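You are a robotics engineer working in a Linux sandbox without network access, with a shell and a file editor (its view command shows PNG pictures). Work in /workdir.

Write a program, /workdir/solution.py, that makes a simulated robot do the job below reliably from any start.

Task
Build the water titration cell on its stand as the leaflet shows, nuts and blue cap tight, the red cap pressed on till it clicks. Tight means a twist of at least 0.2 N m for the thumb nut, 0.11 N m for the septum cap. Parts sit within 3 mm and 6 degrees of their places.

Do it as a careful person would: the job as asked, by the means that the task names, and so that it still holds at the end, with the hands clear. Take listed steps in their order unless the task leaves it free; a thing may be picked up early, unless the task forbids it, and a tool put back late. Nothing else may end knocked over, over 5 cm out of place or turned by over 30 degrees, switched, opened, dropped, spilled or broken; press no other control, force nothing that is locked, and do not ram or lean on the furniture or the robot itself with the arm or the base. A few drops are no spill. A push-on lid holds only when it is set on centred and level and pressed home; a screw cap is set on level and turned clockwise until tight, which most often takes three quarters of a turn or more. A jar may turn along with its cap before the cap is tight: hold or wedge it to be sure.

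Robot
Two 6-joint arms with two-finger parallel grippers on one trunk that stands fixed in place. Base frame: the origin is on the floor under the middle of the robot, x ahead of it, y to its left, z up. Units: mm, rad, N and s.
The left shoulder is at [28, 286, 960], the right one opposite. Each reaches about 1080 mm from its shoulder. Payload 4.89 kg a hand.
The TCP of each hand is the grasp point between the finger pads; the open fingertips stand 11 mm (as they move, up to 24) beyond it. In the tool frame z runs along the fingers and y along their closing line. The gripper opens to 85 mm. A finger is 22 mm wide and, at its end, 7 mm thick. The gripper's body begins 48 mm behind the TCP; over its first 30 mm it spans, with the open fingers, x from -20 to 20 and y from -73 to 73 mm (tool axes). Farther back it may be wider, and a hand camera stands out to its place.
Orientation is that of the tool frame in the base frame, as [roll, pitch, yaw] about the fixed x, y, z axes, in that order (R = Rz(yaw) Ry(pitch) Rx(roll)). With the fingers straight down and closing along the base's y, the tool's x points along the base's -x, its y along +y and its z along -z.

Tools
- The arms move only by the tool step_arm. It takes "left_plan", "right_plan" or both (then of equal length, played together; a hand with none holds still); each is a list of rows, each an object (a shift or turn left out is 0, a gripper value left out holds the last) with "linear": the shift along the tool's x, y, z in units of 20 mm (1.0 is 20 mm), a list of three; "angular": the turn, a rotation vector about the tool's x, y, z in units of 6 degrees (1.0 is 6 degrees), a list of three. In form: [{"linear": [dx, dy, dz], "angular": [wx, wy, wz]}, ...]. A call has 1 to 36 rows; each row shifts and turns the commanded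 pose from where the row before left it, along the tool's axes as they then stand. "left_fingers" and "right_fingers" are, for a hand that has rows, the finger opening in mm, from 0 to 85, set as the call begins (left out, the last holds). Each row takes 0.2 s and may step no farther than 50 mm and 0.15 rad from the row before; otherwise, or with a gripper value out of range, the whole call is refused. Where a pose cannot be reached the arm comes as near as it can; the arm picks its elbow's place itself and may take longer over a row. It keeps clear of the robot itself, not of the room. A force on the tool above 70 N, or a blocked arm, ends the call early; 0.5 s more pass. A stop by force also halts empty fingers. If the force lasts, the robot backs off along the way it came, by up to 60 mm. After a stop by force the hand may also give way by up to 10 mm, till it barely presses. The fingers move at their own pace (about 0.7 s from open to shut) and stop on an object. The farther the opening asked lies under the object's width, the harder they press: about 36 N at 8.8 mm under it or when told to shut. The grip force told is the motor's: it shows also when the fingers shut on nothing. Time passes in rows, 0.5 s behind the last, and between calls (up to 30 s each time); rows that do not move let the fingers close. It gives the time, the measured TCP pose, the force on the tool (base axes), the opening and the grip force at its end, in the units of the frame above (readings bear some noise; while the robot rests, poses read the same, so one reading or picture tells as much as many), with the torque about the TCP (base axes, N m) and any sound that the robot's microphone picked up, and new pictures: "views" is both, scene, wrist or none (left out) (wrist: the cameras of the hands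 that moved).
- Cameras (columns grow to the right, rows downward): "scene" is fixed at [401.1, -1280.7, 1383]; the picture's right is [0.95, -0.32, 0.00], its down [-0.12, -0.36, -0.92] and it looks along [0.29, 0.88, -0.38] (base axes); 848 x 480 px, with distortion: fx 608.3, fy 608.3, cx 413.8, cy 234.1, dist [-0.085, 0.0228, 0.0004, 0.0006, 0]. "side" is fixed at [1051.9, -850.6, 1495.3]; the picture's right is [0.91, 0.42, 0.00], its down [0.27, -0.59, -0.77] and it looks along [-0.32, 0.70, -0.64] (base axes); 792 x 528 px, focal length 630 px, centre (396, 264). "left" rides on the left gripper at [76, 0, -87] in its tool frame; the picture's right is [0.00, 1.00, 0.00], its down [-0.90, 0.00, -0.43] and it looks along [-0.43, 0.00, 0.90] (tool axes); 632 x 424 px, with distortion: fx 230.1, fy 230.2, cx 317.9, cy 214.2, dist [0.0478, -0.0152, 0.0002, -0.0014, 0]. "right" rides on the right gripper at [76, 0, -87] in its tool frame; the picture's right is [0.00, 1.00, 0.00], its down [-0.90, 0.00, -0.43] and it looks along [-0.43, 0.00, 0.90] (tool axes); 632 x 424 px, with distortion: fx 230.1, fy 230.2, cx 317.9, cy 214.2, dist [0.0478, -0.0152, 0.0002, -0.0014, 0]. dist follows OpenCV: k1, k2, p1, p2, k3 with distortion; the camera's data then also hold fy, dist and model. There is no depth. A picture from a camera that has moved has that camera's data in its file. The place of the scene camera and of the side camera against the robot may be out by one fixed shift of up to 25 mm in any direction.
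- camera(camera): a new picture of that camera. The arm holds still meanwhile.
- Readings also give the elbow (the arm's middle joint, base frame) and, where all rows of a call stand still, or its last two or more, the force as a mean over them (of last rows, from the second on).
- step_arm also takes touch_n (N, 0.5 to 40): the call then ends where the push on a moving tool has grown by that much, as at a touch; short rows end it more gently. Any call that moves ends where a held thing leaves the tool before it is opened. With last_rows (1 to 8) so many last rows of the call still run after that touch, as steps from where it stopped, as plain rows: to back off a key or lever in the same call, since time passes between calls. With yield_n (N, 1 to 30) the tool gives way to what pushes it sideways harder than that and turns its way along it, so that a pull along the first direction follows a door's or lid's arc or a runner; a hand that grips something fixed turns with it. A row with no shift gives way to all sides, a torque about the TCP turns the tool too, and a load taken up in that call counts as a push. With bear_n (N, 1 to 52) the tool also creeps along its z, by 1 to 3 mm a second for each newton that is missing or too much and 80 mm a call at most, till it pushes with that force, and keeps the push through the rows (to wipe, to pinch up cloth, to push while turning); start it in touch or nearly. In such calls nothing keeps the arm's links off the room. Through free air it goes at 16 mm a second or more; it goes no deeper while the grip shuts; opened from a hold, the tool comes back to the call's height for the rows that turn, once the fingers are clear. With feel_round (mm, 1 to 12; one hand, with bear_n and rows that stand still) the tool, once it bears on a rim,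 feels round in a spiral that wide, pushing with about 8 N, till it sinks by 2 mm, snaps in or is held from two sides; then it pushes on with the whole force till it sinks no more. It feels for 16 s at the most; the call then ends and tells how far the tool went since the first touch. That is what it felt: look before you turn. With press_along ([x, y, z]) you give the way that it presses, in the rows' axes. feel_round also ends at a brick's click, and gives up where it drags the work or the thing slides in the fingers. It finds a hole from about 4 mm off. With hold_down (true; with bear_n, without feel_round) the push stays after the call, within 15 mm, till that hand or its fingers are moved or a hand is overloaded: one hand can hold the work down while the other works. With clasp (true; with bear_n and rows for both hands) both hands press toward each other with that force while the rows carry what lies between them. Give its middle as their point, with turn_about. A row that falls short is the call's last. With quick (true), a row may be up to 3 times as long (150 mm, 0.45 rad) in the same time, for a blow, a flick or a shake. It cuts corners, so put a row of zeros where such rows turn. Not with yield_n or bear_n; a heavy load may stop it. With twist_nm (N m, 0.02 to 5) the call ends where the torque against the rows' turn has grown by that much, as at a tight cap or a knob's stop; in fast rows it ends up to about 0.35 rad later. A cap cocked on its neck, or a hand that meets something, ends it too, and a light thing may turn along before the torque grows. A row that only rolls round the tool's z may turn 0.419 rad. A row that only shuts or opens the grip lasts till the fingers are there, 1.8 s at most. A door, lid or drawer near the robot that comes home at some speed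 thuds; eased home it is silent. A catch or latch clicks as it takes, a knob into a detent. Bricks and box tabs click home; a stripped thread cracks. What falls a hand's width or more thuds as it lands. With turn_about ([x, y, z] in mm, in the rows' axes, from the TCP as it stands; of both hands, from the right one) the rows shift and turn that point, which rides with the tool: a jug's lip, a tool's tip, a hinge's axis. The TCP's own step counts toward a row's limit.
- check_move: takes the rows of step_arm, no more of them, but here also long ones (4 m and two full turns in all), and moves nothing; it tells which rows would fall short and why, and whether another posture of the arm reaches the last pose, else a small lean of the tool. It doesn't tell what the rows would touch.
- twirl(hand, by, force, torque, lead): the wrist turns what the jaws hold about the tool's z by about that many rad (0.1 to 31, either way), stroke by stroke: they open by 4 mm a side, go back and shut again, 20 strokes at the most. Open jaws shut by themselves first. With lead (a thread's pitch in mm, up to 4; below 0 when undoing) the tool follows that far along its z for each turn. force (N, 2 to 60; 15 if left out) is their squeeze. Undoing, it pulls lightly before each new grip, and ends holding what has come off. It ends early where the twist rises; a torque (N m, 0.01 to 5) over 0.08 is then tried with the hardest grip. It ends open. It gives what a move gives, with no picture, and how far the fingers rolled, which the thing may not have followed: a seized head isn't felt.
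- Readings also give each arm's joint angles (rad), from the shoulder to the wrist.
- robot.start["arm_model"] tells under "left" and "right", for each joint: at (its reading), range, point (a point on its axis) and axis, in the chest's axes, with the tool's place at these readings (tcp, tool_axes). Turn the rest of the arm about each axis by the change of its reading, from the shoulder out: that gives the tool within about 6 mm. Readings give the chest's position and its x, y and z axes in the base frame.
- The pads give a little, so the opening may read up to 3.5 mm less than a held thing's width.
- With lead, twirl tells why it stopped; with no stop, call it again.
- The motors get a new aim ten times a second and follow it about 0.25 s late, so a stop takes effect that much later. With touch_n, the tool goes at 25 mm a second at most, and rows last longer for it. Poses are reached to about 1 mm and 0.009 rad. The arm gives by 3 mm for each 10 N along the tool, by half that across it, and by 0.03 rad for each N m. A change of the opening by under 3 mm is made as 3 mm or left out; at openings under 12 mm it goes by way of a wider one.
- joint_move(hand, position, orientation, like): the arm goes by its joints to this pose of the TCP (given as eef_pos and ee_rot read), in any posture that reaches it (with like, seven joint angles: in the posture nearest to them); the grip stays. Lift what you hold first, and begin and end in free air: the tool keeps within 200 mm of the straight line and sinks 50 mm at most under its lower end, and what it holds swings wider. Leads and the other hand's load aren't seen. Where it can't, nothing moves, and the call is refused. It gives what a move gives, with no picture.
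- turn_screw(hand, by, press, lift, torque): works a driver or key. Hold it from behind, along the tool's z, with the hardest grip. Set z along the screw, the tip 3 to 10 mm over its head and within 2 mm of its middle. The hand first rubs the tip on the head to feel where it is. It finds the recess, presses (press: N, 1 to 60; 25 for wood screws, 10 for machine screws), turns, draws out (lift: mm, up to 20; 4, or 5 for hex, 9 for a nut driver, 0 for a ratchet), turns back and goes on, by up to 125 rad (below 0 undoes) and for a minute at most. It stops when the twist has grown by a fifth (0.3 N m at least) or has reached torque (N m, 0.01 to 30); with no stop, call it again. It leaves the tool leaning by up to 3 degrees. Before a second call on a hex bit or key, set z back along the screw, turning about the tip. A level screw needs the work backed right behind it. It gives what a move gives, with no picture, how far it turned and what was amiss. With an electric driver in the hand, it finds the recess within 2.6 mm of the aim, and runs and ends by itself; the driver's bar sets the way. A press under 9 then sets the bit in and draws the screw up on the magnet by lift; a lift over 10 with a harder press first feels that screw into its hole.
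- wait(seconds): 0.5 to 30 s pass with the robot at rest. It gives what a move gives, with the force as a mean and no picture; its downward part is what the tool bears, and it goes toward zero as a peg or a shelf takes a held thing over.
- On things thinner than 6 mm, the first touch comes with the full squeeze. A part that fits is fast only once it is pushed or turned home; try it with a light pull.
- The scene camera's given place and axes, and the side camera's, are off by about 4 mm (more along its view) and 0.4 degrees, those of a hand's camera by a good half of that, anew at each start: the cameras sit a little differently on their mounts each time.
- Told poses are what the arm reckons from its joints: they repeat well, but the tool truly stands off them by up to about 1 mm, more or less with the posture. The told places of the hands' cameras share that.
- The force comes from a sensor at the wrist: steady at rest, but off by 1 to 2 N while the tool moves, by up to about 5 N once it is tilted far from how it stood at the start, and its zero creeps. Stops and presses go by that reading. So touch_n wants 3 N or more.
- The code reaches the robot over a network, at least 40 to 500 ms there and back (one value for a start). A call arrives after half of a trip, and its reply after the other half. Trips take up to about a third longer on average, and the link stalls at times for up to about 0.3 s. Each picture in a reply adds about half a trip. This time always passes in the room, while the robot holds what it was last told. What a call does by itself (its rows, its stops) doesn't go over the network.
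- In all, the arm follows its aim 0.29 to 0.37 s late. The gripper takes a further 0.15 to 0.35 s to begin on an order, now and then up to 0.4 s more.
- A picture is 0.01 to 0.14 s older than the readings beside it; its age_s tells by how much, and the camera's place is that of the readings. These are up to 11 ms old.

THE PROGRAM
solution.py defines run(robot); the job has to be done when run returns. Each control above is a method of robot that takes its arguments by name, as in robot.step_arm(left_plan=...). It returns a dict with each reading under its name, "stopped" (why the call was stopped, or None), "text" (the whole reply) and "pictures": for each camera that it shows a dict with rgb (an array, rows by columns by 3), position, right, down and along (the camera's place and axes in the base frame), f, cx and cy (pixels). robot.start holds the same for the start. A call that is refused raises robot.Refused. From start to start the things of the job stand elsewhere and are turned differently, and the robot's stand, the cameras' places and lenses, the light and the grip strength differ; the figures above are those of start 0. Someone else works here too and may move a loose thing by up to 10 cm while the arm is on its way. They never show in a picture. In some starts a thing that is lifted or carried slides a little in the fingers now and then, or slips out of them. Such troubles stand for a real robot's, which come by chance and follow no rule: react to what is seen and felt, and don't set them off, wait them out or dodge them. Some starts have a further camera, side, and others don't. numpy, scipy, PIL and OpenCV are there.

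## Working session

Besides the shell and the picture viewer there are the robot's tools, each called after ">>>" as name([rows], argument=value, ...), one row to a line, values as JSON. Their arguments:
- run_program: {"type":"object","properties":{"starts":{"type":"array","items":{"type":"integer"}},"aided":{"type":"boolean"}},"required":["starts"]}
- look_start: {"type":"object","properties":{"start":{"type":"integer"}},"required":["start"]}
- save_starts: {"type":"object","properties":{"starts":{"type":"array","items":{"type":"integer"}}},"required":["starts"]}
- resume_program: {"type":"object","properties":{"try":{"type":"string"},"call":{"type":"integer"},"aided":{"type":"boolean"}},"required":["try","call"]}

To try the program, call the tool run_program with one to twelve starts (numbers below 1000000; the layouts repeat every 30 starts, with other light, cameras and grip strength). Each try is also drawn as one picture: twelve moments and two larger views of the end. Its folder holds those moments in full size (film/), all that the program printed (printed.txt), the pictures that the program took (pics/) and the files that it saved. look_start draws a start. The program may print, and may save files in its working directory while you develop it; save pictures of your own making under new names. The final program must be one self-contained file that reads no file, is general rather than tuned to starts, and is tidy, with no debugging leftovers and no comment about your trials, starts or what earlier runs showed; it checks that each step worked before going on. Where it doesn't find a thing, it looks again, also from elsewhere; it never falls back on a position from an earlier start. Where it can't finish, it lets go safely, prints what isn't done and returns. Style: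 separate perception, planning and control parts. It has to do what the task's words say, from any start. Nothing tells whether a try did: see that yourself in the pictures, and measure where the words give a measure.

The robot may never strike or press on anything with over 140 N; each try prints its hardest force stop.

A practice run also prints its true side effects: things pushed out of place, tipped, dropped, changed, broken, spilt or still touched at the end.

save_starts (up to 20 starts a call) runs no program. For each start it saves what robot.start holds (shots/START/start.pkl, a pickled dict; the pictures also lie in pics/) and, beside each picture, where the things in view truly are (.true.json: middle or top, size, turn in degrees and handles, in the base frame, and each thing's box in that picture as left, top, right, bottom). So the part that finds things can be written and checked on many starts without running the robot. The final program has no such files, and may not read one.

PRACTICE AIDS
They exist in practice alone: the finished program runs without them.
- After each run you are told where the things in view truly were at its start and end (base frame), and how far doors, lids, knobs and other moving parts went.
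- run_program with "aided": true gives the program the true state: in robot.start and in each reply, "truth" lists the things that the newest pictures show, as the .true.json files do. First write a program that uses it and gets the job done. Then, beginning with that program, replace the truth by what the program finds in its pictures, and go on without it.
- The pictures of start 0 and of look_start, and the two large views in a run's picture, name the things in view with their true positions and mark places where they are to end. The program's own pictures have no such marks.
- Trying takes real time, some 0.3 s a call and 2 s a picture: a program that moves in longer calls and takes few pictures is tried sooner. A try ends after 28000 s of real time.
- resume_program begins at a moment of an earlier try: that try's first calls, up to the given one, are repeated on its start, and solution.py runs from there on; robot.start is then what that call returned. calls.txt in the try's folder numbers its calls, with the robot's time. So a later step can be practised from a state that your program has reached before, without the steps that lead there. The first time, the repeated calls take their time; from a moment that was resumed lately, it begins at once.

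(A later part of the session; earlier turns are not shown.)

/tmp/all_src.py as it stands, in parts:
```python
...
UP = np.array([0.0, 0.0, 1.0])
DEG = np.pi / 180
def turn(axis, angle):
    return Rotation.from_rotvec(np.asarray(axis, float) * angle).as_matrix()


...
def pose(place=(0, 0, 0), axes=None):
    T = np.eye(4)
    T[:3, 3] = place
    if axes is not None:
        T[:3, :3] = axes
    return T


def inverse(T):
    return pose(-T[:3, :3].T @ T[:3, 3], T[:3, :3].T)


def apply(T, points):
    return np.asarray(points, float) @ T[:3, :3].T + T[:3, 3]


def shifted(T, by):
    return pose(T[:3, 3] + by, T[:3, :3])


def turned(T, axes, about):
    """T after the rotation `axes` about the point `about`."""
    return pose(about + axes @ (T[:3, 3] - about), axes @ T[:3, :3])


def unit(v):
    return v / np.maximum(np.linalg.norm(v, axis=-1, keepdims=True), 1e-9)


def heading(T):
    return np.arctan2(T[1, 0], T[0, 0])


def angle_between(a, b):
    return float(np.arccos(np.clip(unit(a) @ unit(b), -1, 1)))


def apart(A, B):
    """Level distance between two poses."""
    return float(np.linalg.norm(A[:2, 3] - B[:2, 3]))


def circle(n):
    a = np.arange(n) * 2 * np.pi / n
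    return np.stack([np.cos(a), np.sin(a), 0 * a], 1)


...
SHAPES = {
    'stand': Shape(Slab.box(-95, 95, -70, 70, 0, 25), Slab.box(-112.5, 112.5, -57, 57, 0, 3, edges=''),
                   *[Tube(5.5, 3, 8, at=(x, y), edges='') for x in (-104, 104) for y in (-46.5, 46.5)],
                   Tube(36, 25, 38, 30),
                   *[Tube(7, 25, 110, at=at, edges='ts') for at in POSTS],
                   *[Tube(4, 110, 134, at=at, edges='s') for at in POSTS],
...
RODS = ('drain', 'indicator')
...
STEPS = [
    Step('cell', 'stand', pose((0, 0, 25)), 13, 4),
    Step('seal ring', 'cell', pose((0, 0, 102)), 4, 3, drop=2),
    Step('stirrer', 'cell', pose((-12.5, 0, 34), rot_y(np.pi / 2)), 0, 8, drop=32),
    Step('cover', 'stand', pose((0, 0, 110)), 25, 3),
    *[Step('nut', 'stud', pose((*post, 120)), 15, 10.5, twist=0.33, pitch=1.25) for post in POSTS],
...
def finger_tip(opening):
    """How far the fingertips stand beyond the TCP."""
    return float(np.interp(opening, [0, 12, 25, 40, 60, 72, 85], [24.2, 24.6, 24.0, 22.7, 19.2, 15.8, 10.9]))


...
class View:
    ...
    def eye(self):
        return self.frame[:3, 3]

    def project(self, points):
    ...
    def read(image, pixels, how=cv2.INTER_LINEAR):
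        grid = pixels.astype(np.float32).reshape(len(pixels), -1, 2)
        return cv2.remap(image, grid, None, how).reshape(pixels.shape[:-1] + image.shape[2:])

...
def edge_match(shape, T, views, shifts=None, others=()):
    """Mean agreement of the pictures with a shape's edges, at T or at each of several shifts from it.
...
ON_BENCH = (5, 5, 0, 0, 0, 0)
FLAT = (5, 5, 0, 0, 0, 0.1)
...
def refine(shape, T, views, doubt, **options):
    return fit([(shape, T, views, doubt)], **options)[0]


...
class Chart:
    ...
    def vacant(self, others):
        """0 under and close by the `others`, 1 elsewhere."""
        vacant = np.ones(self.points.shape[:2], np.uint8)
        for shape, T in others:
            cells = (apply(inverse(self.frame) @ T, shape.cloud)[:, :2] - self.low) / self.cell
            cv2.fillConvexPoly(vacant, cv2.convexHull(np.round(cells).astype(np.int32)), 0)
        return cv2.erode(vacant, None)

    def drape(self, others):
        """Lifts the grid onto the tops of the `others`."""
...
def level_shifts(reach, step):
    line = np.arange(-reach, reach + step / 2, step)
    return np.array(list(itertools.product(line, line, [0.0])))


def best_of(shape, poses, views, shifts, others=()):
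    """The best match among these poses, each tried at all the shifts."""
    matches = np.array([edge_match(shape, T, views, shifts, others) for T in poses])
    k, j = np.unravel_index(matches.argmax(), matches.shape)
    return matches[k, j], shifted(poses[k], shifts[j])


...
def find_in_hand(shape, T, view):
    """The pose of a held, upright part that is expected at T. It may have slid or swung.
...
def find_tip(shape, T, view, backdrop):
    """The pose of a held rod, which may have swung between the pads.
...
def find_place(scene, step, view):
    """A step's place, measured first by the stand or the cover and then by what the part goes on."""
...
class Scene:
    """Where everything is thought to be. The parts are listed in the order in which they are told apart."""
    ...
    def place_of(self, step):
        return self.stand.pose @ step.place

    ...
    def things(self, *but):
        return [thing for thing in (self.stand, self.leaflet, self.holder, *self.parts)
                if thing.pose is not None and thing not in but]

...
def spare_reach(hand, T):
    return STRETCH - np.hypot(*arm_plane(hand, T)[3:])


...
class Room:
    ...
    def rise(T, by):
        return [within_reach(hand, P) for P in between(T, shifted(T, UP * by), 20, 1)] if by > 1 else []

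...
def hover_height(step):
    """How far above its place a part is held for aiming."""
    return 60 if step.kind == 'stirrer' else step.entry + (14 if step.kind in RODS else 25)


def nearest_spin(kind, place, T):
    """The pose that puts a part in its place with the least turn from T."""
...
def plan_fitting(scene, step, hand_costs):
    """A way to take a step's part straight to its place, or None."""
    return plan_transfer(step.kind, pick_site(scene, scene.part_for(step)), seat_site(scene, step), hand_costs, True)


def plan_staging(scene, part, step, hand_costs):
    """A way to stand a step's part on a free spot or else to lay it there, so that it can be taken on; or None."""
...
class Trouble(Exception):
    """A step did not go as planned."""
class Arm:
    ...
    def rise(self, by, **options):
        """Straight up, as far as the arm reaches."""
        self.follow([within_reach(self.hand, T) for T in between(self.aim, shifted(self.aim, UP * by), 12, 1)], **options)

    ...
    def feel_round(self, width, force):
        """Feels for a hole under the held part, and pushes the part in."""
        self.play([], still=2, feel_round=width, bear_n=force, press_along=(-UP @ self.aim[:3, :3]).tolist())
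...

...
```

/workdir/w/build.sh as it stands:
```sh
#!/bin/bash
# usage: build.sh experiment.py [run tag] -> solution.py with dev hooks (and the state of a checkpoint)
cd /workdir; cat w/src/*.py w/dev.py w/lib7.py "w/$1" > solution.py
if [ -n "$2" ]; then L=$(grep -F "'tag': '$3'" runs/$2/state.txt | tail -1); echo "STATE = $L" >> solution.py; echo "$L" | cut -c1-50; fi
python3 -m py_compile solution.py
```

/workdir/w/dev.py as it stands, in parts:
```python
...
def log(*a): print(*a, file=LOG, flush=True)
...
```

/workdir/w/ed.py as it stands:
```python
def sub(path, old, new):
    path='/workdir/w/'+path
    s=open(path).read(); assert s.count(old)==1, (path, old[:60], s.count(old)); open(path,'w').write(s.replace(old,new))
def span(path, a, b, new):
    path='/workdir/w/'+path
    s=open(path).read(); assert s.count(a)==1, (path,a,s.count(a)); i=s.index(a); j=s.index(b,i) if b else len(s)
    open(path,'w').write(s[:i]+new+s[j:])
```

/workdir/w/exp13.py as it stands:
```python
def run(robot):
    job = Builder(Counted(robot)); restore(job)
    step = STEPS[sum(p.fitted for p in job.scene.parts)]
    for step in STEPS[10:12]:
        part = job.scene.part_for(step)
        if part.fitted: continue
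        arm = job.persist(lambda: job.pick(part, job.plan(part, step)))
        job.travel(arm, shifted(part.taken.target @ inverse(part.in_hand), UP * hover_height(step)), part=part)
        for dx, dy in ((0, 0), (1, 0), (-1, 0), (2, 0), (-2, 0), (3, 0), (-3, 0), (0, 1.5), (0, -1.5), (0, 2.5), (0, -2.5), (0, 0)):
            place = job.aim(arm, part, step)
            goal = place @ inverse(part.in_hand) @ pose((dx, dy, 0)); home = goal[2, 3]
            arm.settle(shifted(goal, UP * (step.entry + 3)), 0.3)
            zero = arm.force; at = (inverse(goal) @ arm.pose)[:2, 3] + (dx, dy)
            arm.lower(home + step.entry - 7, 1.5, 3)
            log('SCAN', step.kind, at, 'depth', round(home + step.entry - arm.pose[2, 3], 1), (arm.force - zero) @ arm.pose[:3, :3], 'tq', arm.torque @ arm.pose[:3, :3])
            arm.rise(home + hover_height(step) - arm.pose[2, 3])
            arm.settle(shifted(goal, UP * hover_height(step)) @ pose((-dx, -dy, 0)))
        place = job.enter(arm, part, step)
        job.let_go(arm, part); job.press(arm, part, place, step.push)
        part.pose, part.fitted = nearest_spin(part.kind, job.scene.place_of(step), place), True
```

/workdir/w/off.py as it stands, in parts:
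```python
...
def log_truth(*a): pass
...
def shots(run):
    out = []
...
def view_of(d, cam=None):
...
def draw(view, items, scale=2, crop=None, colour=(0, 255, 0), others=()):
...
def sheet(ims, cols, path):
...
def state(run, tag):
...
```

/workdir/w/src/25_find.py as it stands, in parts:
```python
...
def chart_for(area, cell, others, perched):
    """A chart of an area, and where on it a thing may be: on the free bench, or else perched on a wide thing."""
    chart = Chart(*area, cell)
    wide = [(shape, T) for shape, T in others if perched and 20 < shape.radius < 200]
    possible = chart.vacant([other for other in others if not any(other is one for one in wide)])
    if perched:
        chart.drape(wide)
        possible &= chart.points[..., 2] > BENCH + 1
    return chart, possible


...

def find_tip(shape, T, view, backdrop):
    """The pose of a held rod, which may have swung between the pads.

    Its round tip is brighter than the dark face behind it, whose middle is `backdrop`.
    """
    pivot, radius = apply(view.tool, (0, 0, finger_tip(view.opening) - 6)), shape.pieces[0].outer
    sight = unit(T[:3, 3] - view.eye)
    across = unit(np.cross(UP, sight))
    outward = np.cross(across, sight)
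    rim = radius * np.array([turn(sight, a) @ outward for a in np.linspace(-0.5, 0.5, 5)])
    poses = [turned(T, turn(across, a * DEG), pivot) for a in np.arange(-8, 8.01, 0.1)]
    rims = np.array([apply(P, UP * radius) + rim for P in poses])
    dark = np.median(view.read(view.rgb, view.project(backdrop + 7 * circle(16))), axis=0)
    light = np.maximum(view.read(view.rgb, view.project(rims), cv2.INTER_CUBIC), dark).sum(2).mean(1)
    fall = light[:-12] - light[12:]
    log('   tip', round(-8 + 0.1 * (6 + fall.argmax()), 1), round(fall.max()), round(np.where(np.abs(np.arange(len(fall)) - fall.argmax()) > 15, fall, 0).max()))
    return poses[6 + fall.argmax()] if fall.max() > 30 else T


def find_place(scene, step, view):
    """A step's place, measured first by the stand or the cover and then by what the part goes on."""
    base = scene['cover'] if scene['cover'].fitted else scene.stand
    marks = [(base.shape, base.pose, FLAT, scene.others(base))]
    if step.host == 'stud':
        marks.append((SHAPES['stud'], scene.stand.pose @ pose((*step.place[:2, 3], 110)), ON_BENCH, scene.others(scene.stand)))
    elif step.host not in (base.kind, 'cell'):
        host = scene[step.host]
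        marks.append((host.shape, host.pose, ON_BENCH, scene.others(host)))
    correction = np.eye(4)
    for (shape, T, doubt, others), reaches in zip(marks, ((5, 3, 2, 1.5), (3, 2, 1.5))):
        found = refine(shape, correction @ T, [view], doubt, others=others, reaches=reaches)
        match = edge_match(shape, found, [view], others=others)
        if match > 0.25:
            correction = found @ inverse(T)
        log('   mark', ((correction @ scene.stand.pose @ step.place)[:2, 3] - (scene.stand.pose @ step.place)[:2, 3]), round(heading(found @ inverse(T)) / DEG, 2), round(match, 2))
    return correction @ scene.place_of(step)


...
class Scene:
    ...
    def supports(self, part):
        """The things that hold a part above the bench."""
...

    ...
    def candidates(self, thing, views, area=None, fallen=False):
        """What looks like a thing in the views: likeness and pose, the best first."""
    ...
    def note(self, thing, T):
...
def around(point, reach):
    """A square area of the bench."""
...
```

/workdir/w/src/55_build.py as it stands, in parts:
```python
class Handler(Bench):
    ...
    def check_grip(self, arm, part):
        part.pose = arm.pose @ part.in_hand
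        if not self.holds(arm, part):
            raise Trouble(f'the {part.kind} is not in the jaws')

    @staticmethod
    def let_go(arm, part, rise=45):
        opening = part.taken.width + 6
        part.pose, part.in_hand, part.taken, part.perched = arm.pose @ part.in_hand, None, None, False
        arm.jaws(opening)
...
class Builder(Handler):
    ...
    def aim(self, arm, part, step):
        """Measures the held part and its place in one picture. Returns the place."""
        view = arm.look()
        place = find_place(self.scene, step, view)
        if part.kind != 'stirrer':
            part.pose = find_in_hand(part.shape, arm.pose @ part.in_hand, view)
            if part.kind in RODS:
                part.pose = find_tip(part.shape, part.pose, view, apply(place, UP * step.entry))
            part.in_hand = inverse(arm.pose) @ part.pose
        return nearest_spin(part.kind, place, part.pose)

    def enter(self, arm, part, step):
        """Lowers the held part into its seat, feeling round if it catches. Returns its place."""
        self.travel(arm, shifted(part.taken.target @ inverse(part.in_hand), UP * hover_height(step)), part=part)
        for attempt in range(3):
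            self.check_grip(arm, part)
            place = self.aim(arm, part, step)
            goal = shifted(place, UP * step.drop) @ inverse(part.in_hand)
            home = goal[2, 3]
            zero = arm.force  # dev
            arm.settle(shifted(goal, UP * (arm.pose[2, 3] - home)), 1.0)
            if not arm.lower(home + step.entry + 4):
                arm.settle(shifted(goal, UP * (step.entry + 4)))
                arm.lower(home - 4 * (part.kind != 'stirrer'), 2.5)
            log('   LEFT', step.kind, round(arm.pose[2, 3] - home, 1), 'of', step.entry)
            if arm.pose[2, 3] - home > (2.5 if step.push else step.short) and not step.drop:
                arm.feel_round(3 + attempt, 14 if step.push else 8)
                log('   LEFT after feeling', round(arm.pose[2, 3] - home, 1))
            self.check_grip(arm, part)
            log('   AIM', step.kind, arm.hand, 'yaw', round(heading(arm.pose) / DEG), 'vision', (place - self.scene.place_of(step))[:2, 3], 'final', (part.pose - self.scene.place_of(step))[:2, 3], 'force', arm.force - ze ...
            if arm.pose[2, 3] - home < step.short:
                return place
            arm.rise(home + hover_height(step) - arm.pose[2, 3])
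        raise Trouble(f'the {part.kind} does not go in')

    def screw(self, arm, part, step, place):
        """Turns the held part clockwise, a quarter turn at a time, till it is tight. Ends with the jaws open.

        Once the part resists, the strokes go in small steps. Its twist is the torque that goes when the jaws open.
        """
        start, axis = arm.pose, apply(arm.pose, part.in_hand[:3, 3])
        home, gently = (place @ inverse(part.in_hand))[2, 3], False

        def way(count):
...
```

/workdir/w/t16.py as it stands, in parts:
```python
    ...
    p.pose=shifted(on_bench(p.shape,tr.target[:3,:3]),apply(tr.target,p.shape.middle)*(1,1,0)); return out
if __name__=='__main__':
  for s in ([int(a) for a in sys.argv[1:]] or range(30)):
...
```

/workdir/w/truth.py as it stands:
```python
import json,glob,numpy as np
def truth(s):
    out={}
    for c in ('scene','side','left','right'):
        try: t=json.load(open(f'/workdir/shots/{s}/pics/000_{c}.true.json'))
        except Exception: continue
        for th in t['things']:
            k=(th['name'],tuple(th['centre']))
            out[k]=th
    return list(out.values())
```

View /workdir/w/a.png

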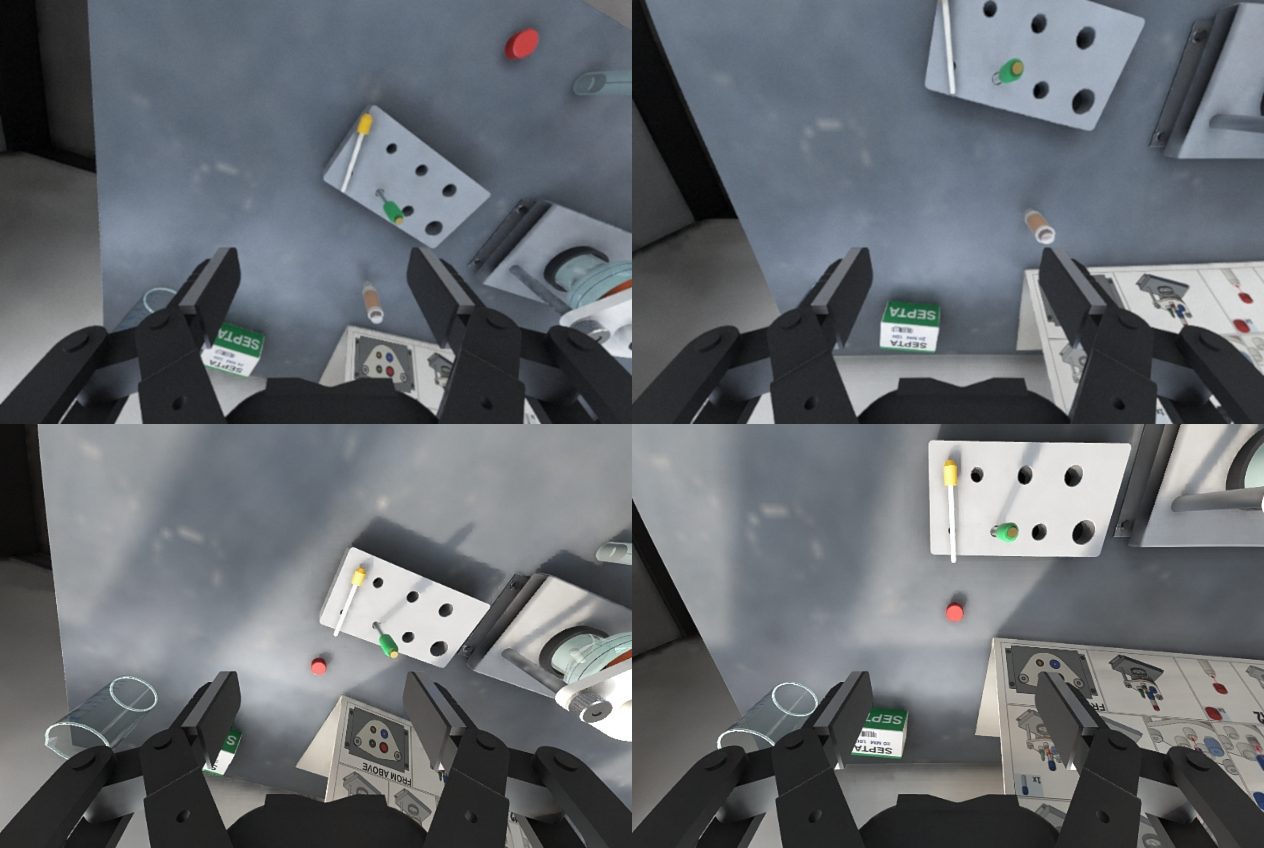

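```bash
cd /workdir/w && python - <<'E'
from ed import *
span('src/25_find.py', "    wide = [(shape, T) for shape, T in others if perched", "    if perched:\n        chart.drape", '''    wide = [perched and 20 < shape.radius < 200 for shape, _ in others]
    possible = chart.vacant(itertools.compress(others, np.logical_not(wide)))
''')
sub('src/25_find.py', "        chart.drape(wide)\n", "        chart.drape(itertools.compress(others, wide))\n")
E
cat > t42.py <<'E'
from off import *
for run,ns in (('022_start6',(55,56,57)),('022_start18',(47,48,49))):
    sc=state(run,'done9'); D={d['n']:d for d in shots(run)}; V=[view_of(D[n]) for n in ns]; p=sc['drain']; last=p.pose; p.pose=None
    t=time.time(); F=sc.candidates(p,V,around(last[:3,3],200),True); print(time.time()-t)
    sc.note(p,F[0][1]); print(p.perched,[t.kind for t in sc.supports(p)])
    HC={'left':0,'right':0}; tr=plan_fitting(sc,STEPS[10],HC); print('fit',tr and (tr.hand,tr.cost,[round(angle_between(-(T @ tr.hold)[:3, 2], UP) / DEG) for T in tr[3:5]]))
    if not tr: tr=plan_staging(sc,p,STEPS[10],HC); print('stage',tr and (tr.hand,tr.cost,[round(angle_between(-(T @ tr.hold)[:3, 2], UP) / DEG) for T in tr[3:5]]))
E
python t42.py; cat t38.py | head -30; grep -h 'DROP\|drop' ../runs/021_start*/log.txt | head -5 | cut -c1-200
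```

```text
   locate drain [(0.72, array([ 727., -287.,  777.]), np.float64(0.1)), (0.25, array([ 727., -305.,  745.]), np.float64(0.1))]
1.08829665184021
True ['holder']
fit ('right', np.float64(8.260069772512738), [49, 38])
   locate drain [(0.68, array([ 859., -329.,  774.]), np.float64(0.1)), (0.13, array([ 674., -463.,  788.]), np.float64(1.0))]
0.9073412418365479
True ['holder']
fit ('right', np.float64(8.018776400809559), [48, 38])
from off import *
import re
"""finder on the views taken after each deliberate drop (first three, or more with a third field)"""
ims=[]
def go(s,nth,count=3):
    run=f'021_start{s}'
    L=open(f'/workdir/runs/{run}/log.txt').read().split('\n'); D=CACHE.setdefault(run,None) or {d['n']:d for d in shots(run)}; CACHE[run]=D
    i=[k for k,l in enumerate(L) if l.startswith('DROP ')][nth]; kind=re.match('DROP (.*) from',L[i])[1]
    j=next(k for k in range(i,len(L)) if L[k].startswith(('LANDED','FAILED')))
    ns=[int(l.split()[1]) for l in L[i:j] if l.startswith('   shot')]
    V=[view_of(D[n]) for n in ns]; oth=[(SHAPES[k],T) for k,T,f,ih in D[ns[-1]]['things']]
    t=time.time(); F=search(kind,V,(oth[0][1],(-570,-243),(570,270)),oth,True); sh=SHAPES[kind]
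    if not F: print(s,nth,kind,'NONE'); return
    m,T=F[0]; mid=apply(T,sh.middle); w=[x for x in F if np.linalg.norm(apply(x[1],sh.middle)-mid)>15][:1]
    print(s,nth,kind,len(V),f'{m:.2f}',mid.round(),round(np.arccos(T[2,2])/DEG),'| next',[(round(float(a),2),apply(P,sh.middle).round().tolist()) for a,P in w],f'{time.time()-t:.0f}s',flush=True)
    v=nearest_views(V,mid,1)
    if v:
        r=int(230/np.linalg.norm(v[0].eye-mid)*max(22,sh.extent*1.3))
        im=cv2.resize(draw(v[0],[(sh,T)],8,(mid,r),others=oth),(200,200),interpolation=cv2.INTER_AREA); u=(v[0].project(apply(T,[sh.middle,UP*sh.height]))-v[0].project(mid))*100/r+100
        cv2.arrowedLine(im,tuple(u[0].astype(int)),tuple(u[1].astype(int)),(255,255,0),1); cv2.putText(im,f'{s}:{nth} {kind} {m:.2f}',(4,14),0,0.45,(255,255,0)); ims.append(im)
CACHE={}
for a in sys.argv[1:]:
    s,ns=a.split(':')
    for n in ns.split(','): go(int(s),int(n))
sheet(ims,8,'a.png')
DROP red cap from [ 712. -110.  835.] call 28
DROP nut from [ 910. -133.  907.] call 47
DROP blue cap from [ 952. -161.  889.] call 154
DROP stopper from [ 823. -394.  884.] call 192
DROP bush from [ 757. -161.  892.] call 246
```

```bash
cd /workdir/w && python - <<'E'
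from ed import *
sub('src/55_build.py', "        for attempt in range(3):\n            self.check_grip(arm, part)\n            place = self.aim", "        for attempt in range(5 if part.kind in RODS else 3):\n            self.check_grip(arm, part)\n            place = self.aim")
span('src/55_build.py', "            if arm.pose[2, 3] - home > (2.5 if step.push else step.short) and not step.drop:", "    def screw(", '''            left = arm.pose[2, 3] - home
            would_swing = part.kind in RODS and left > step.entry - 3 and attempt < 2
            if left > (2.5 if step.push else step.short) and not step.drop and not would_swing:
                arm.feel_round(min(3 + attempt, 5), 14 if step.push else 8)
                left = arm.pose[2, 3] - home
                log('   LEFT after feeling', round(left, 1))
            self.check_grip(arm, part)
            log('   AIM', step.kind, arm.hand, 'yaw', round(heading(arm.pose) / DEG), 'vision', (place - self.scene.place_of(step))[:2, 3], 'final', (part.pose - self.scene.place_of(step))[:2, 3], 'force', arm.force - zero)
            if left < step.short:
                return place
            if part.kind in RODS and left > step.entry - 6:  # its tip stands on the rim, which tells how far it sticks out
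                part.in_hand = inverse(arm.pose) @ shifted(part.pose, UP * (step.entry - left))
            arm.rise(hover_height(step) - left)
        raise Trouble(f'the {part.kind} does not go in')

''')
s=open('exp13.py').read()
s=s.replace("((0, 0), (1, 0), (-1, 0), (2, 0), (-2, 0), (3, 0), (-3, 0), (0, 1.5), (0, -1.5), (0, 2.5), (0, -2.5), (0, 0))","((0, 0), (1.3, 0), (-1.3, 0), (2.2, 0), (-2.2, 0), (3, 0), (-3, 0), (0, 1.5), (0, -1.5))")
s=s.replace("at = (inverse(goal) @ arm.pose)[:2, 3] + (dx, dy)","at = (inverse(shifted(goal, UP * (step.entry + 3))) @ arm.pose)[:2, 3] + (dx, dy)")
s=s.replace(", 'tq', arm.torque @ arm.pose[:3, :3])",", 'spare', round(spare_reach(arm.hand, arm.pose)))")
open('exp13.py','w').write(s)
E
./build.sh exp13.py 022_start6 done9
```

```text
{'tag': 'done9', 'call': 806, 'things': [{'kind': 
```

>>> resume_program(try="022_start6", call=806, aided=true)

```text
start 6: the program ran to its end; ended at 2134 s after 205 calls; force stops 0; side effects: none; picture: runs/025_start6/film.png
truly, at the start (base frame, mm): titration cell middle [905.0, 217.0, 780.0], turned -88.0 degrees; cell stirrer middle [884.0, 121.0, 745.0], turned 85.0 degrees; seal ring middle [974.0, 444.0, 744.0], turned 173.0 degrees; cell cover middle [654.0, 335.0, 752.0], turned 130.0 degrees; septum middle [707.0, -249.0, 771.0], turned -103.0 degrees; electrode bush middle [844.0, -47.0, 752.0], turned -150.0 degrees; bored stopper middle [582.0, -225.0, 751.0], turned -131.0 degrees; indicator electrode middle [759.0, -237.0, 794.0], turned -103.0 degrees; drain tube middle [747.0, -282.0, 788.0], turned -103.0 degrees; generator electrode middle [578.0, -74.0, 783.0], turned 51.0 degrees; drying tube middle [919.0, -173.0, 775.0], turned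 134.0 degrees; thumb nut middle [583.0, -5.0, 747.0], turned 166.0 degrees; thumb nut middle [654.0, 119.0, 747.0], turned -133.0 degrees; septum cap middle [564.0, 188.0, 750.0], turned -25.0 degrees; drying tube cap middle [574.0, -166.0, 746.0], turned -56.0 degrees; electrode holder middle [741.0, -209.0, 755.0], turned -103.0 degrees
truly, at the end (base frame, mm): titration cell middle [770.0, 70.0, 806.0], turned -88.0 degrees; cell stirrer middle [768.0, 67.0, 775.0], turned 88.0 degrees; seal ring middle [771.0, 69.0, 846.0], turned 154.0 degrees; cell cover middle [770.0, 70.0, 862.0], turned -90.0 degrees; septum middle [749.0, 91.0, 875.0], turned -73.0 degrees; electrode bush middle [791.0, 50.0, 872.0], turned 162.0 degrees; bored stopper middle [750.0, 50.0, 873.0], turned 12.0 degrees; indicator electrode middle [791.0, 50.0, 867.0], turned -71.0 degrees; drain tube middle [750.0, 50.0, 858.0], turned -43.0 degrees; generator electrode middle [578.0, -74.0, 783.0], turned 51.0 degrees; drying tube middle [919.0, -173.0, 775.0], turned 134.0 degrees; thumb nut middle [800.0, -2.0, 868.0], turned -128.0 degrees; thumb nut middle [800.0, 142.0, 868.0], turned -94.0 degrees; septum cap middle [750.0, 91.0, 876.0], turned -1.0 degrees; drying tube cap middle [574.0, -166.0, 746.0], turned -56.0 degrees; leaflet middle [1102.0, 48.0, 873.0], turned -87.0 degrees
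```

```bash
cd /workdir && grep -E 'PLAN|SCAN|tip|TRUE|LEFT|TOP|TROUBLE' runs/025_start6/log.txt | sed -e 's/  */ /g' | paste -sd' ' | sed -e 's/ TRUE/\nTRUE/g' | cut -c1-200
```

```text
PLAN drain right 2.0 tilt [2, 0] hold [ 0. 0. 96.6] 22 
TRUE drain [0.6 0.1 0.2] tilt 2  tip -1.8 142 24 SCAN drain [ 0.69 -0.18] depth -0.3 [ 0.12 0.19 -0.79] spare 35 
TRUE drain [-0. -0.4 -0.1] tilt 1  tip -0.8 129 41 SCAN drain [1.18 0.26] depth -0.2 [-0.2 0.39 -1. ] spare 31 
TRUE drain [-1.4 -0.1 -0.1] tilt 1  tip 0.1 120 20 SCAN drain [-1.56 -0.66] depth 6.1 [ 1.42 -1.75 -0.47] spare 33 
TRUE drain [-1.3 -0.8 0.2] tilt 1  tip 0.7 134 41 SCAN drain [ 1.6 -0.02] depth -0.4 [-0.44 0.41 -1.1 ] spare 37 
TRUE drain [-1.3 -0.2 0.6] tilt 1  tip 0.1 123 22 SCAN drain [-1.65 -0.26] depth 6.2 [ 0.82 -0.59 -0.59] spare 38 
TRUE drain [-1.1 -0.7 -0.1] tilt 1  tip 0.9 118 31 SCAN drain [ 2.56 -0.3 ] depth -0.4 [ 0.21 -0.21 -1.2 ] spare 43 
TRUE drain [-1.2 0.4 0. ] tilt 0  tip 0.1 153 11 SCAN drain [-2.84 0.43] depth -0.2 [ 0.09 -0.63 -0.51] spare 40 
TRUE drain [-1.1 0.3 0.1] tilt 0  tip -0.2 136 10 SCAN drain [0.2 1.73] depth 6.5 [ 0.63 -1.3 -0.5 ] spare 47 
TRUE drain [-0.9 0.1 0.6] tilt 0  tip -0.1 134 21 SCAN drain [-0.07 -1.95] depth 7.0 [-0.13 -0.06 0.7 ] spare 44 
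TRUE drain [-1.1 0.1 0.2] tilt 1  tip -0.2 123 18  LEFT drain 0.3 of 70  TOP drain 0.2  TOP pressed -0.2 [-0.32 -1.59 23.62] False PLAN indicator right 2.7 tilt [7, 8] hold [-4.41 0. 98.27] 24 
TRUE indicator [2.1 1.5 0.7] tilt 2  tip -3.6 137 91 SCAN indicator [-0.22 0.32] depth -0.3 [ 0.41 -0.05 -1.04] spare 36 
TRUE indicator [-0.4 0.9 -0.3] tilt 2  tip 1.2 85 72 SCAN indicator [1.71 1.12] depth -0.4 [ 0.17 0.02 -0.52] spare 43 
TRUE indicator [ 0.5 1.2 -0.1] tilt 2  tip 0.0 95 69 SCAN indicator [-1.36 0.13] depth -0.3 [ 0.43 0.17 -0.55] spare 39 
TRUE indicator [ 0.8 1.9 -0.5] tilt 2  tip 0.0 118 67 SCAN indicator [ 2.02 -0.54] depth 2.8 [ 0.24 -0.88 -0.34] spare 43 
TRUE indicator [0.9 1. 0.5] tilt 1  tip -0.5 121 66 SCAN indicator [-2.7 0.31] depth -0.1 [ 0.79 0.09 -1.18] spare 34 
TRUE indicator [ 0.8 1.1 -0.3] tilt 2  tip -0.3 105 74 SCAN indicator [ 3.29 -0.31] depth -0.8 [ 0.03 0.87 -0.58] spare 37 
TRUE indicator [0.6 1.4 0.4] tilt 2  tip 0.0 106 67 SCAN indicator [-3.12 -0.29] depth -0.1 [ 0.02 0.44 -0.99] spare 33 
TRUE indicator [-0.2 1.5 0.3] tilt 2  tip 0.1 107 72 SCAN indicator [0.36 1.09] depth -0.1 [-0.41 0.19 -0.96] spare 37 
TRUE indicator [0.6 1.8 0.6] tilt 2  tip 0.0 114 82 SCAN indicator [-0.36 -1.51] depth 7.3 [ 0.13 -0.26 -0.22] spare 38 
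TRUE indicator [-0.1 1.6 0.5] tilt 2  tip -0.4 101 72  LEFT indicator 68.4 of 68 
TRUE indicator [0.4 1.2 0.3] tilt 2  tip 0.2 95 72  LEFT indicator 68.0 of 68 
TRUE indicator [-0.1 1.3 0.8] tilt 2  tip 0.0 99 81  LEFT indicator 67.8 of 68  LEFT after feeling -0.7  TOP indicator 1.0  TOP pressed 0.6 [-1.71 -0.87 22.57] False
```

```bash
cd /workdir/w && cat > t43.py <<'E'
from off import *
import off
off.log=lambda *a: None
ims=[]
for a in sys.argv[1:]:
    run,ns=a.split(':'); D={d['n']:d for d in shots(run)}
    for n in ns.split(','):
        d=D[int(n)]; v=view_of(d); sc=Scene()
        for t,(k,T,f,ih) in zip(sc.things.__func__(type('S',(),dict(stand=sc.stand,leaflet=sc.leaflet,holder=sc.holder,parts=sc.parts))) or (sc.stand,sc.leaflet,sc.holder,*sc.parts),d['things']): t.pose,t.fitted,t.in_hand=T,f,ih
        p=next(t for t in sc.parts if t.in_hand is not None); st=next(s for s in STEPS if s.kind==p.kind); p.pose=d['tool']@p.in_hand
        place=find_place(sc,st,v); T=find_in_hand(p.shape,p.pose,v); T=find_tip(p.shape,T,v,apply(place,UP*st.entry))
        host=sc[st.host]; H=place@inverse(sc.place_of(st))@host.pose
        c=(apply(place,UP*(st.entry+8)),20)
        ims+= [draw(v,[],9,c),draw(v,[(p.shape,T),(host.shape,H)],9,c,others=[(p.shape,T)])]
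sheet(ims,4,'a.png')
E
grep -n 'shot' ../runs/025_start6/log.txt | wc -l; python t43.py 025_start6:2,4,15,20,22,24
```

```text
24
```

View /workdir/w/a.png

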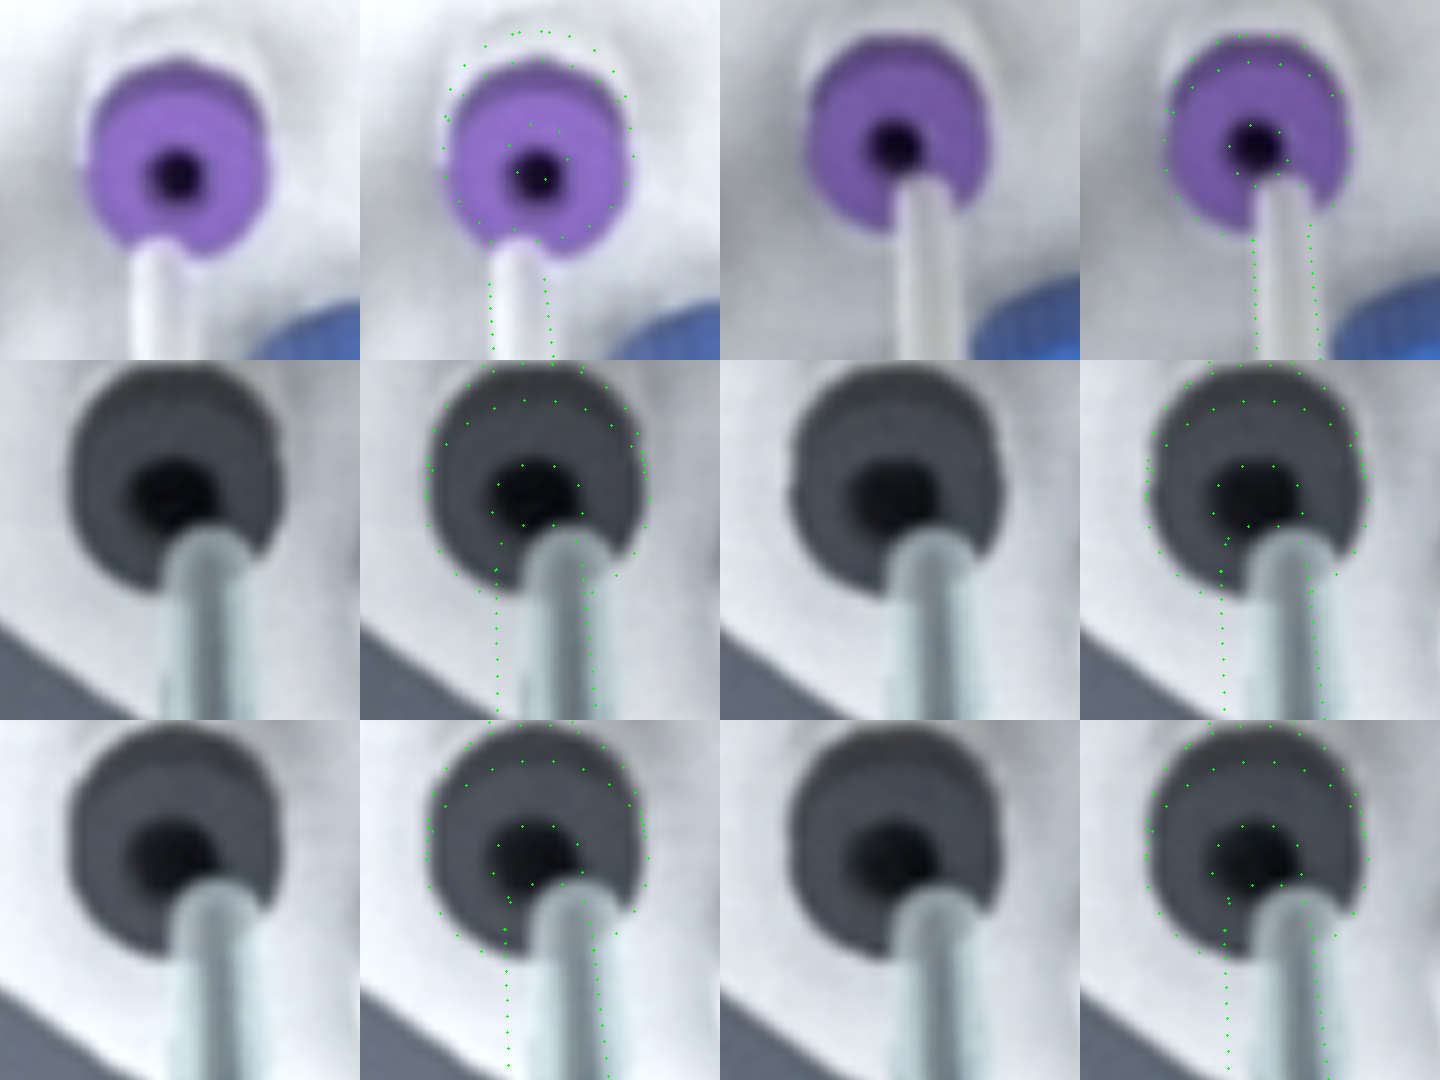

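```bash
cd /workdir/w && python - <<'E'
from ed import *
span('src/25_find.py', "def find_tip(", "def find_place(", '''def find_tip_and_bore(shape, T, place, entry, view):
    """The pose of a held rod, which may have swung between the pads, and its place.

    They are told by its round tip and by the bore, which are brighter and darker than the face round the bore.
    """
    radius, mouth = shape.pieces[0].outer, apply(place, UP * entry)
    tip, pivot = apply(T, UP * radius), apply(view.tool, (0, 0, finger_tip(view.opening) - 6))
    sight = unit(tip - view.eye)
    across = unit(np.cross(UP, sight))
    toward, light = np.cross(UP, across), view.rgb.mean(2)
    face = np.median(view.read(light, view.project(mouth + 7 * circle(16))))

    def strongest_rim(image, centre, reach, outward, radius):
        shifts = np.array([x * toward + y * across for x in np.arange(-reach, reach, 0.15) for y in np.arange(-4, 4, 0.15)])
        rim = np.array([np.cos(a) * outward + np.sin(a) * across for a in np.linspace(-1.4, 1.4, 11)])
        inner, outer = (view.read(image, view.project(centre + shifts[:, None] + r * rim)) for r in (radius - 0.9, radius + 0.9))
        step = (inner - outer).mean(1)
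        log('   rim', (shifts[step.argmax()] @ np.column_stack([toward, across])).round(1), round(step.max()), round(face))
        return shifts[step.argmax()] * (step.max() > 6)

    off = strongest_rim(np.maximum(light, face), tip, 10, np.cross(across, sight), radius)
    T = turned(T, turn(across, off @ toward / np.linalg.norm(tip - pivot)), pivot)
    return shifted(T, off @ across * across), shifted(place, strongest_rim(-np.minimum(light, face), mouth, 4, toward, radius + 0.5))


''')
span('src/55_build.py', "        if part.kind != 'stirrer':\n            part.pose = find_in_hand", "        return nearest_spin(part.kind, place, part.pose)", '''        part.pose = arm.pose @ part.in_hand
        if part.kind in RODS:
            part.pose, place = find_tip_and_bore(part.shape, part.pose, place, step.entry, view)
            log_truth(part.shape, part.pose, arm.pose[:3, :3] * (1, 1, -1))
        elif part.kind != 'stirrer':
            part.pose = find_in_hand(part.shape, part.pose, view)
        part.in_hand = inverse(arm.pose) @ part.pose
''')
sub('t43.py', "T=find_in_hand(p.shape,p.pose,v); T=find_tip(p.shape,T,v,apply(place,UP*st.entry))", "T,place=find_tip_and_bore(p.shape,p.pose,place,st.entry,v)")
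sub('t43.py', "off.log=lambda *a: None", "off.log=lambda *a: print(*a,end=' ') if 'rim' in a[0] or 'mark' in a[0] else None")
sub('t43.py', "        host=sc[st.host]", "        print(); host=sc[st.host]")
E
python - <<'E'
import numpy as np
from off import unit,UP
sight=unit(np.array([-76.,0,-184])); across=unit(np.cross(UP,sight)); print(across,np.cross(UP,across))
E
python t43.py 025_start6:2,4,15,20,22,24
```

```text
[-0. -1.  0.] [ 1. -0.  0.]
   mark [-0.43 -1.48] -0.04 0.62    mark [-1.41 -1.48] -0.04 0.52    rim [-2.  -0.7] 45 138    rim [-3.  -0.3] 64 138 
   mark [-0.09  1.63] -0.23 0.77    mark [0.03 1.06] -0.23 0.65    rim [0.5 0.5] 41 123    rim [ 0.2 -0.4] 56 123 
   mark [-0.9   0.17] -1.52 0.84    mark [0.79 0.62] -1.52 0.71    rim [0.7 2.4] 52 72    rim [ 0.5 -0.4] 34 72 
   mark [-0.55  0.46] -0.8 0.86    mark [0.71 0.56] -0.8 0.7    rim [0.7 2.6] 54 76    rim [ 0.3 -0.1] 31 76 
   mark [-0.33  0.48] -0.45 0.87    mark [0.55 0.62] -0.45 0.72    rim [0.7 2.7] 56 83    rim [ 0.3 -0.6] 33 83 
   mark [-0.75  0.31] -1.03 0.86    mark [0.5  0.49] -1.03 0.68    rim [0.8 3. ] 51 77    rim [ 0.2 -0.4] 31 77 
```

View /workdir/w/a.png

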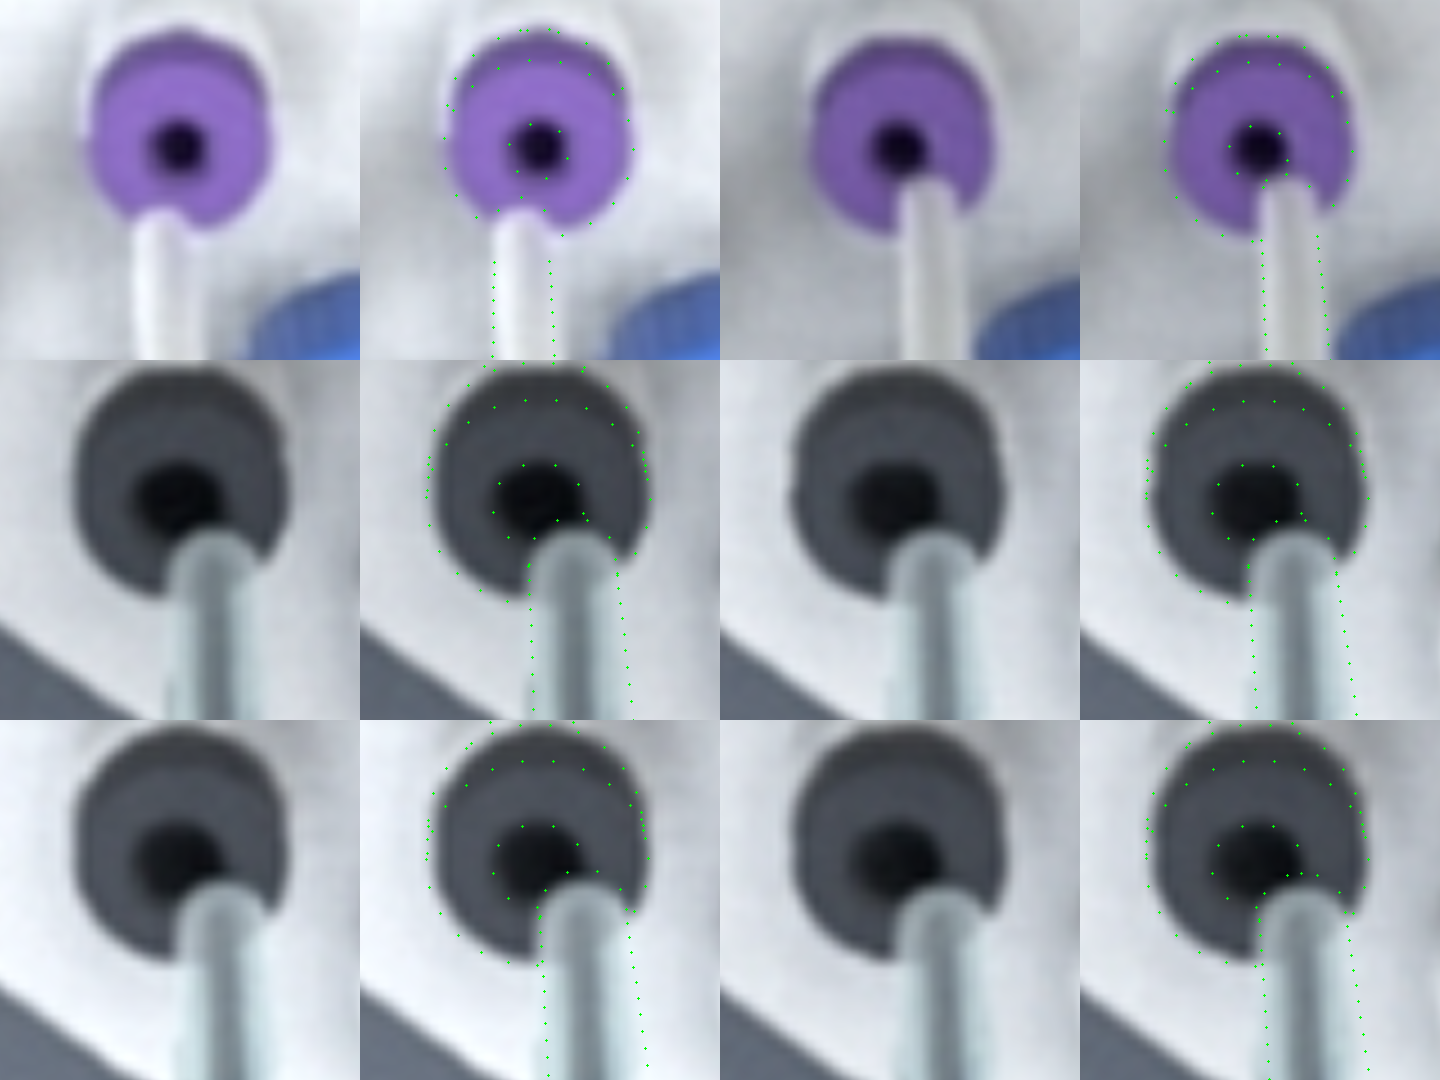

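```bash
cd /workdir/w && cat > t44.py <<'E'
from off import *
import off
off.log=lambda *a: None
def scene_at(d):
    sc=Scene(); left=list(d['things'])
    for t in (sc.stand,sc.leaflet,sc.holder,*sc.parts):
        for i,(k,T,f,ih) in enumerate(left):
            if k==t.kind: t.pose,t.fitted,t.in_hand=T,f,ih; del left[i]; break
    return sc
def variant(scene, step, view, multi):
    base = scene['cover'] if scene['cover'].fitted else scene.stand
    marks = [(base.shape, base.pose, FLAT, scene.others(base))]
    if step.host == 'stud':
        marks.append((SHAPES['stud'], scene.stand.pose @ pose((*step.place[:2, 3], 110)), ON_BENCH, scene.others(scene.stand)))
    elif step.host not in (base.kind, 'cell'):
        host = scene[step.host]
        marks.append((host.shape, host.pose, ON_BENCH, scene.others(host)))
    correction = np.eye(4); ms=[]
    for (shape, T, doubt, others), reaches,r in zip(marks, ((5, 3, 2, 1.5), (3, 2, 1.5)),(4.5,2.25)):
        tries=[refine(shape, correction @ T, [view], doubt, others=others, reaches=reaches)]
        if multi: tries.append(refine(shape,best_of(shape,[correction@T],[view],level_shifts(r,0.75),others)[1],[view],doubt,others=others,reaches=(2.5,2,1.5)))
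        m=[edge_match(shape, P, [view], others=others) for P in tries]; k=int(np.argmax(m)); ms.append(round(float(m[k]),2))
        if m[k] > 0.25: correction = tries[k] @ inverse(T)
    return correction @ scene.place_of(step), ms
if __name__=='__main__':
  n=0
  for run in sys.argv[1:]:
    run=os.path.basename(run)
    for d in shots(run):
        if not any(ih is not None for *_,ih in d['things']): continue
        sc=scene_at(d); v=view_of(d); p=next(t for t in sc.parts if t.in_hand is not None); p.pose=d['tool']@p.in_hand
        st=STEPS[sum(t.fitted for t in sc.parts)]
        if st.kind!=p.kind: continue
        (A,ma),(B,mb)=variant(sc,st,v,0),variant(sc,st,v,1); n+=1; P=sc.place_of(st)
        if apart(A,B)>0.7 or apart(B,P)>2.6 or min(mb)<0.4: print(run,d['n'],p.kind,(A-P)[:2,3],ma,(B-P)[:2,3],mb,flush=True)
  print(n)
E
(python t44.py ../runs/022_start{6,7,9,13,22} ../runs/025_start6 > /tmp/a.txt &  python t44.py ../runs/022_start{18,19,20,23,27,28} > /tmp/b.txt; wait; cat /tmp/a.txt /tmp/b.txt)
```

```text
022_start6 35 cover [0.49 1.29] [0.43] [0.73 3.87] [0.68]
022_start6 38 nut [1.12 1.83] [0.91, 0.25] [-1.62  1.92] [0.91, 0.36]
022_start6 44 blue cap [-0.81  1.41] [0.91, 0.61] [-1.29 -1.44] [0.91, 0.62]
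022_start7 30 nut [-1.24  2.06] [0.91, 0.13] [-2.61  1.59] [0.91, 0.28]
022_start7 32 nut [-0.73  1.52] [0.8, 0.38] [-0.73  1.52] [0.8, 0.38]
022_start9 59 nut [0.2  0.18] [0.86, 0.32] [0.2  0.18] [0.86, 0.32]
022_start9 61 nut [-0.23  0.31] [0.71, 0.25] [-0.03 -0.06] [0.75, 0.25]
022_start13 28 nut [ 0.09 -1.11] [0.8, 0.17] [-1.09 -2.52] [0.81, 0.32]
022_start13 30 nut [-0.2   0.48] [0.75, 0.19] [ 0.15 -2.6 ] [0.75, 0.33]
022_start13 48 red cap [-0.72  0.25] [0.76, 0.55] [0.74 1.02] [0.77, 0.62]
022_start22 24 nut [ 0.72 -1.15] [0.76, 0.3] [ 0.37 -1.04] [0.76, 0.34]
022_start22 26 nut [ 0.28 -0.31] [0.59, 0.26] [ 0.34 -0.28] [0.59, 0.26]
025_start6 2 drain [-1.41 -1.48] [0.62, 0.52] [-0.09  1.17] [0.74, 0.7]
86
022_start18 24 nut [-0.05 -2.  ] [0.79, 0.34] [ 1.39 -2.44] [0.79, 0.38]
022_start18 26 nut [-0.35 -0.2 ] [0.67, 0.21] [-0.35 -0.21] [0.67, 0.2]
022_start18 30 blue cap [-0.79 -0.22] [0.77, 0.43] [ 0.07 -0.62] [0.77, 0.49]
022_start19 31 nut [-0.25 -0.64] [0.78, 0.38] [-0.25 -0.64] [0.78, 0.38]
022_start19 37 blue cap [-0.28  0.28] [0.7, 0.44] [-0.95 -2.97] [0.7, 0.44]
022_start19 51 red cap [0.58 0.04] [0.76, 0.46] [1.26 0.42] [0.76, 0.48]
022_start20 31 nut [ 0.01 -1.33] [0.83, 0.3] [ 0.   -1.39] [0.83, 0.31]
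022_start20 33 nut [ 0.06 -0.65] [0.79, 0.38] [ 0.07 -0.69] [0.79, 0.38]
022_start20 41 bush [0.74 0.28] [0.74] [ 1.49 -0.32] [0.75]
022_start20 45 indicator [ 0.64 -0.66] [0.77, 0.66] [ 2.   -0.69] [0.77, 0.68]
022_start20 51 red cap [0.82 0.54] [0.74, 0.46] [1.74 1.17] [0.74, 0.49]
022_start23 14 seal ring [ 0.29 -0.54] [0.5] [-1.17  0.12] [0.53]
022_start23 23 nut [ 0.13 -1.96] [0.85, 0.21] [ 0.13 -1.96] [0.85, 0.23]
022_start23 25 nut [-0.91 -1.52] [0.63, 0.3] [-2.55 -2.16] [0.63, 0.42]
022_start23 57 red cap [-0.88 -1.23] [0.74, 0.52] [ 0.88 -0.89] [0.77, 0.54]
022_start27 22 cover [0.62 0.11] [0.48] [0.7  3.06] [0.66]
022_start27 25 nut [0.96 1.28] [0.84, 0.32] [0.98 1.3 ] [0.84, 0.32]
022_start27 27 nut [0.39 0.92] [0.66, 0.26] [-1.4  -1.09] [0.66, 0.28]
022_start27 31 blue cap [0.65 1.39] [0.76, 0.49] [-0.79 -1.5 ] [0.76, 0.53]
022_start27 39 indicator [0.36 0.65] [0.8, 0.66] [1.62 0.79] [0.8, 0.66]
022_start27 45 red cap [-0.06  0.62] [0.73, 0.39] [ 1.97 -0.24] [0.73, 0.44]
022_start28 30 nut [0.09 0.48] [0.9, 0.14] [-1.38  1.42] [0.9, 0.39]
022_start28 32 nut [0.56 0.56] [0.85, 0.29] [-1.47  1.1 ] [0.85, 0.38]
88
```

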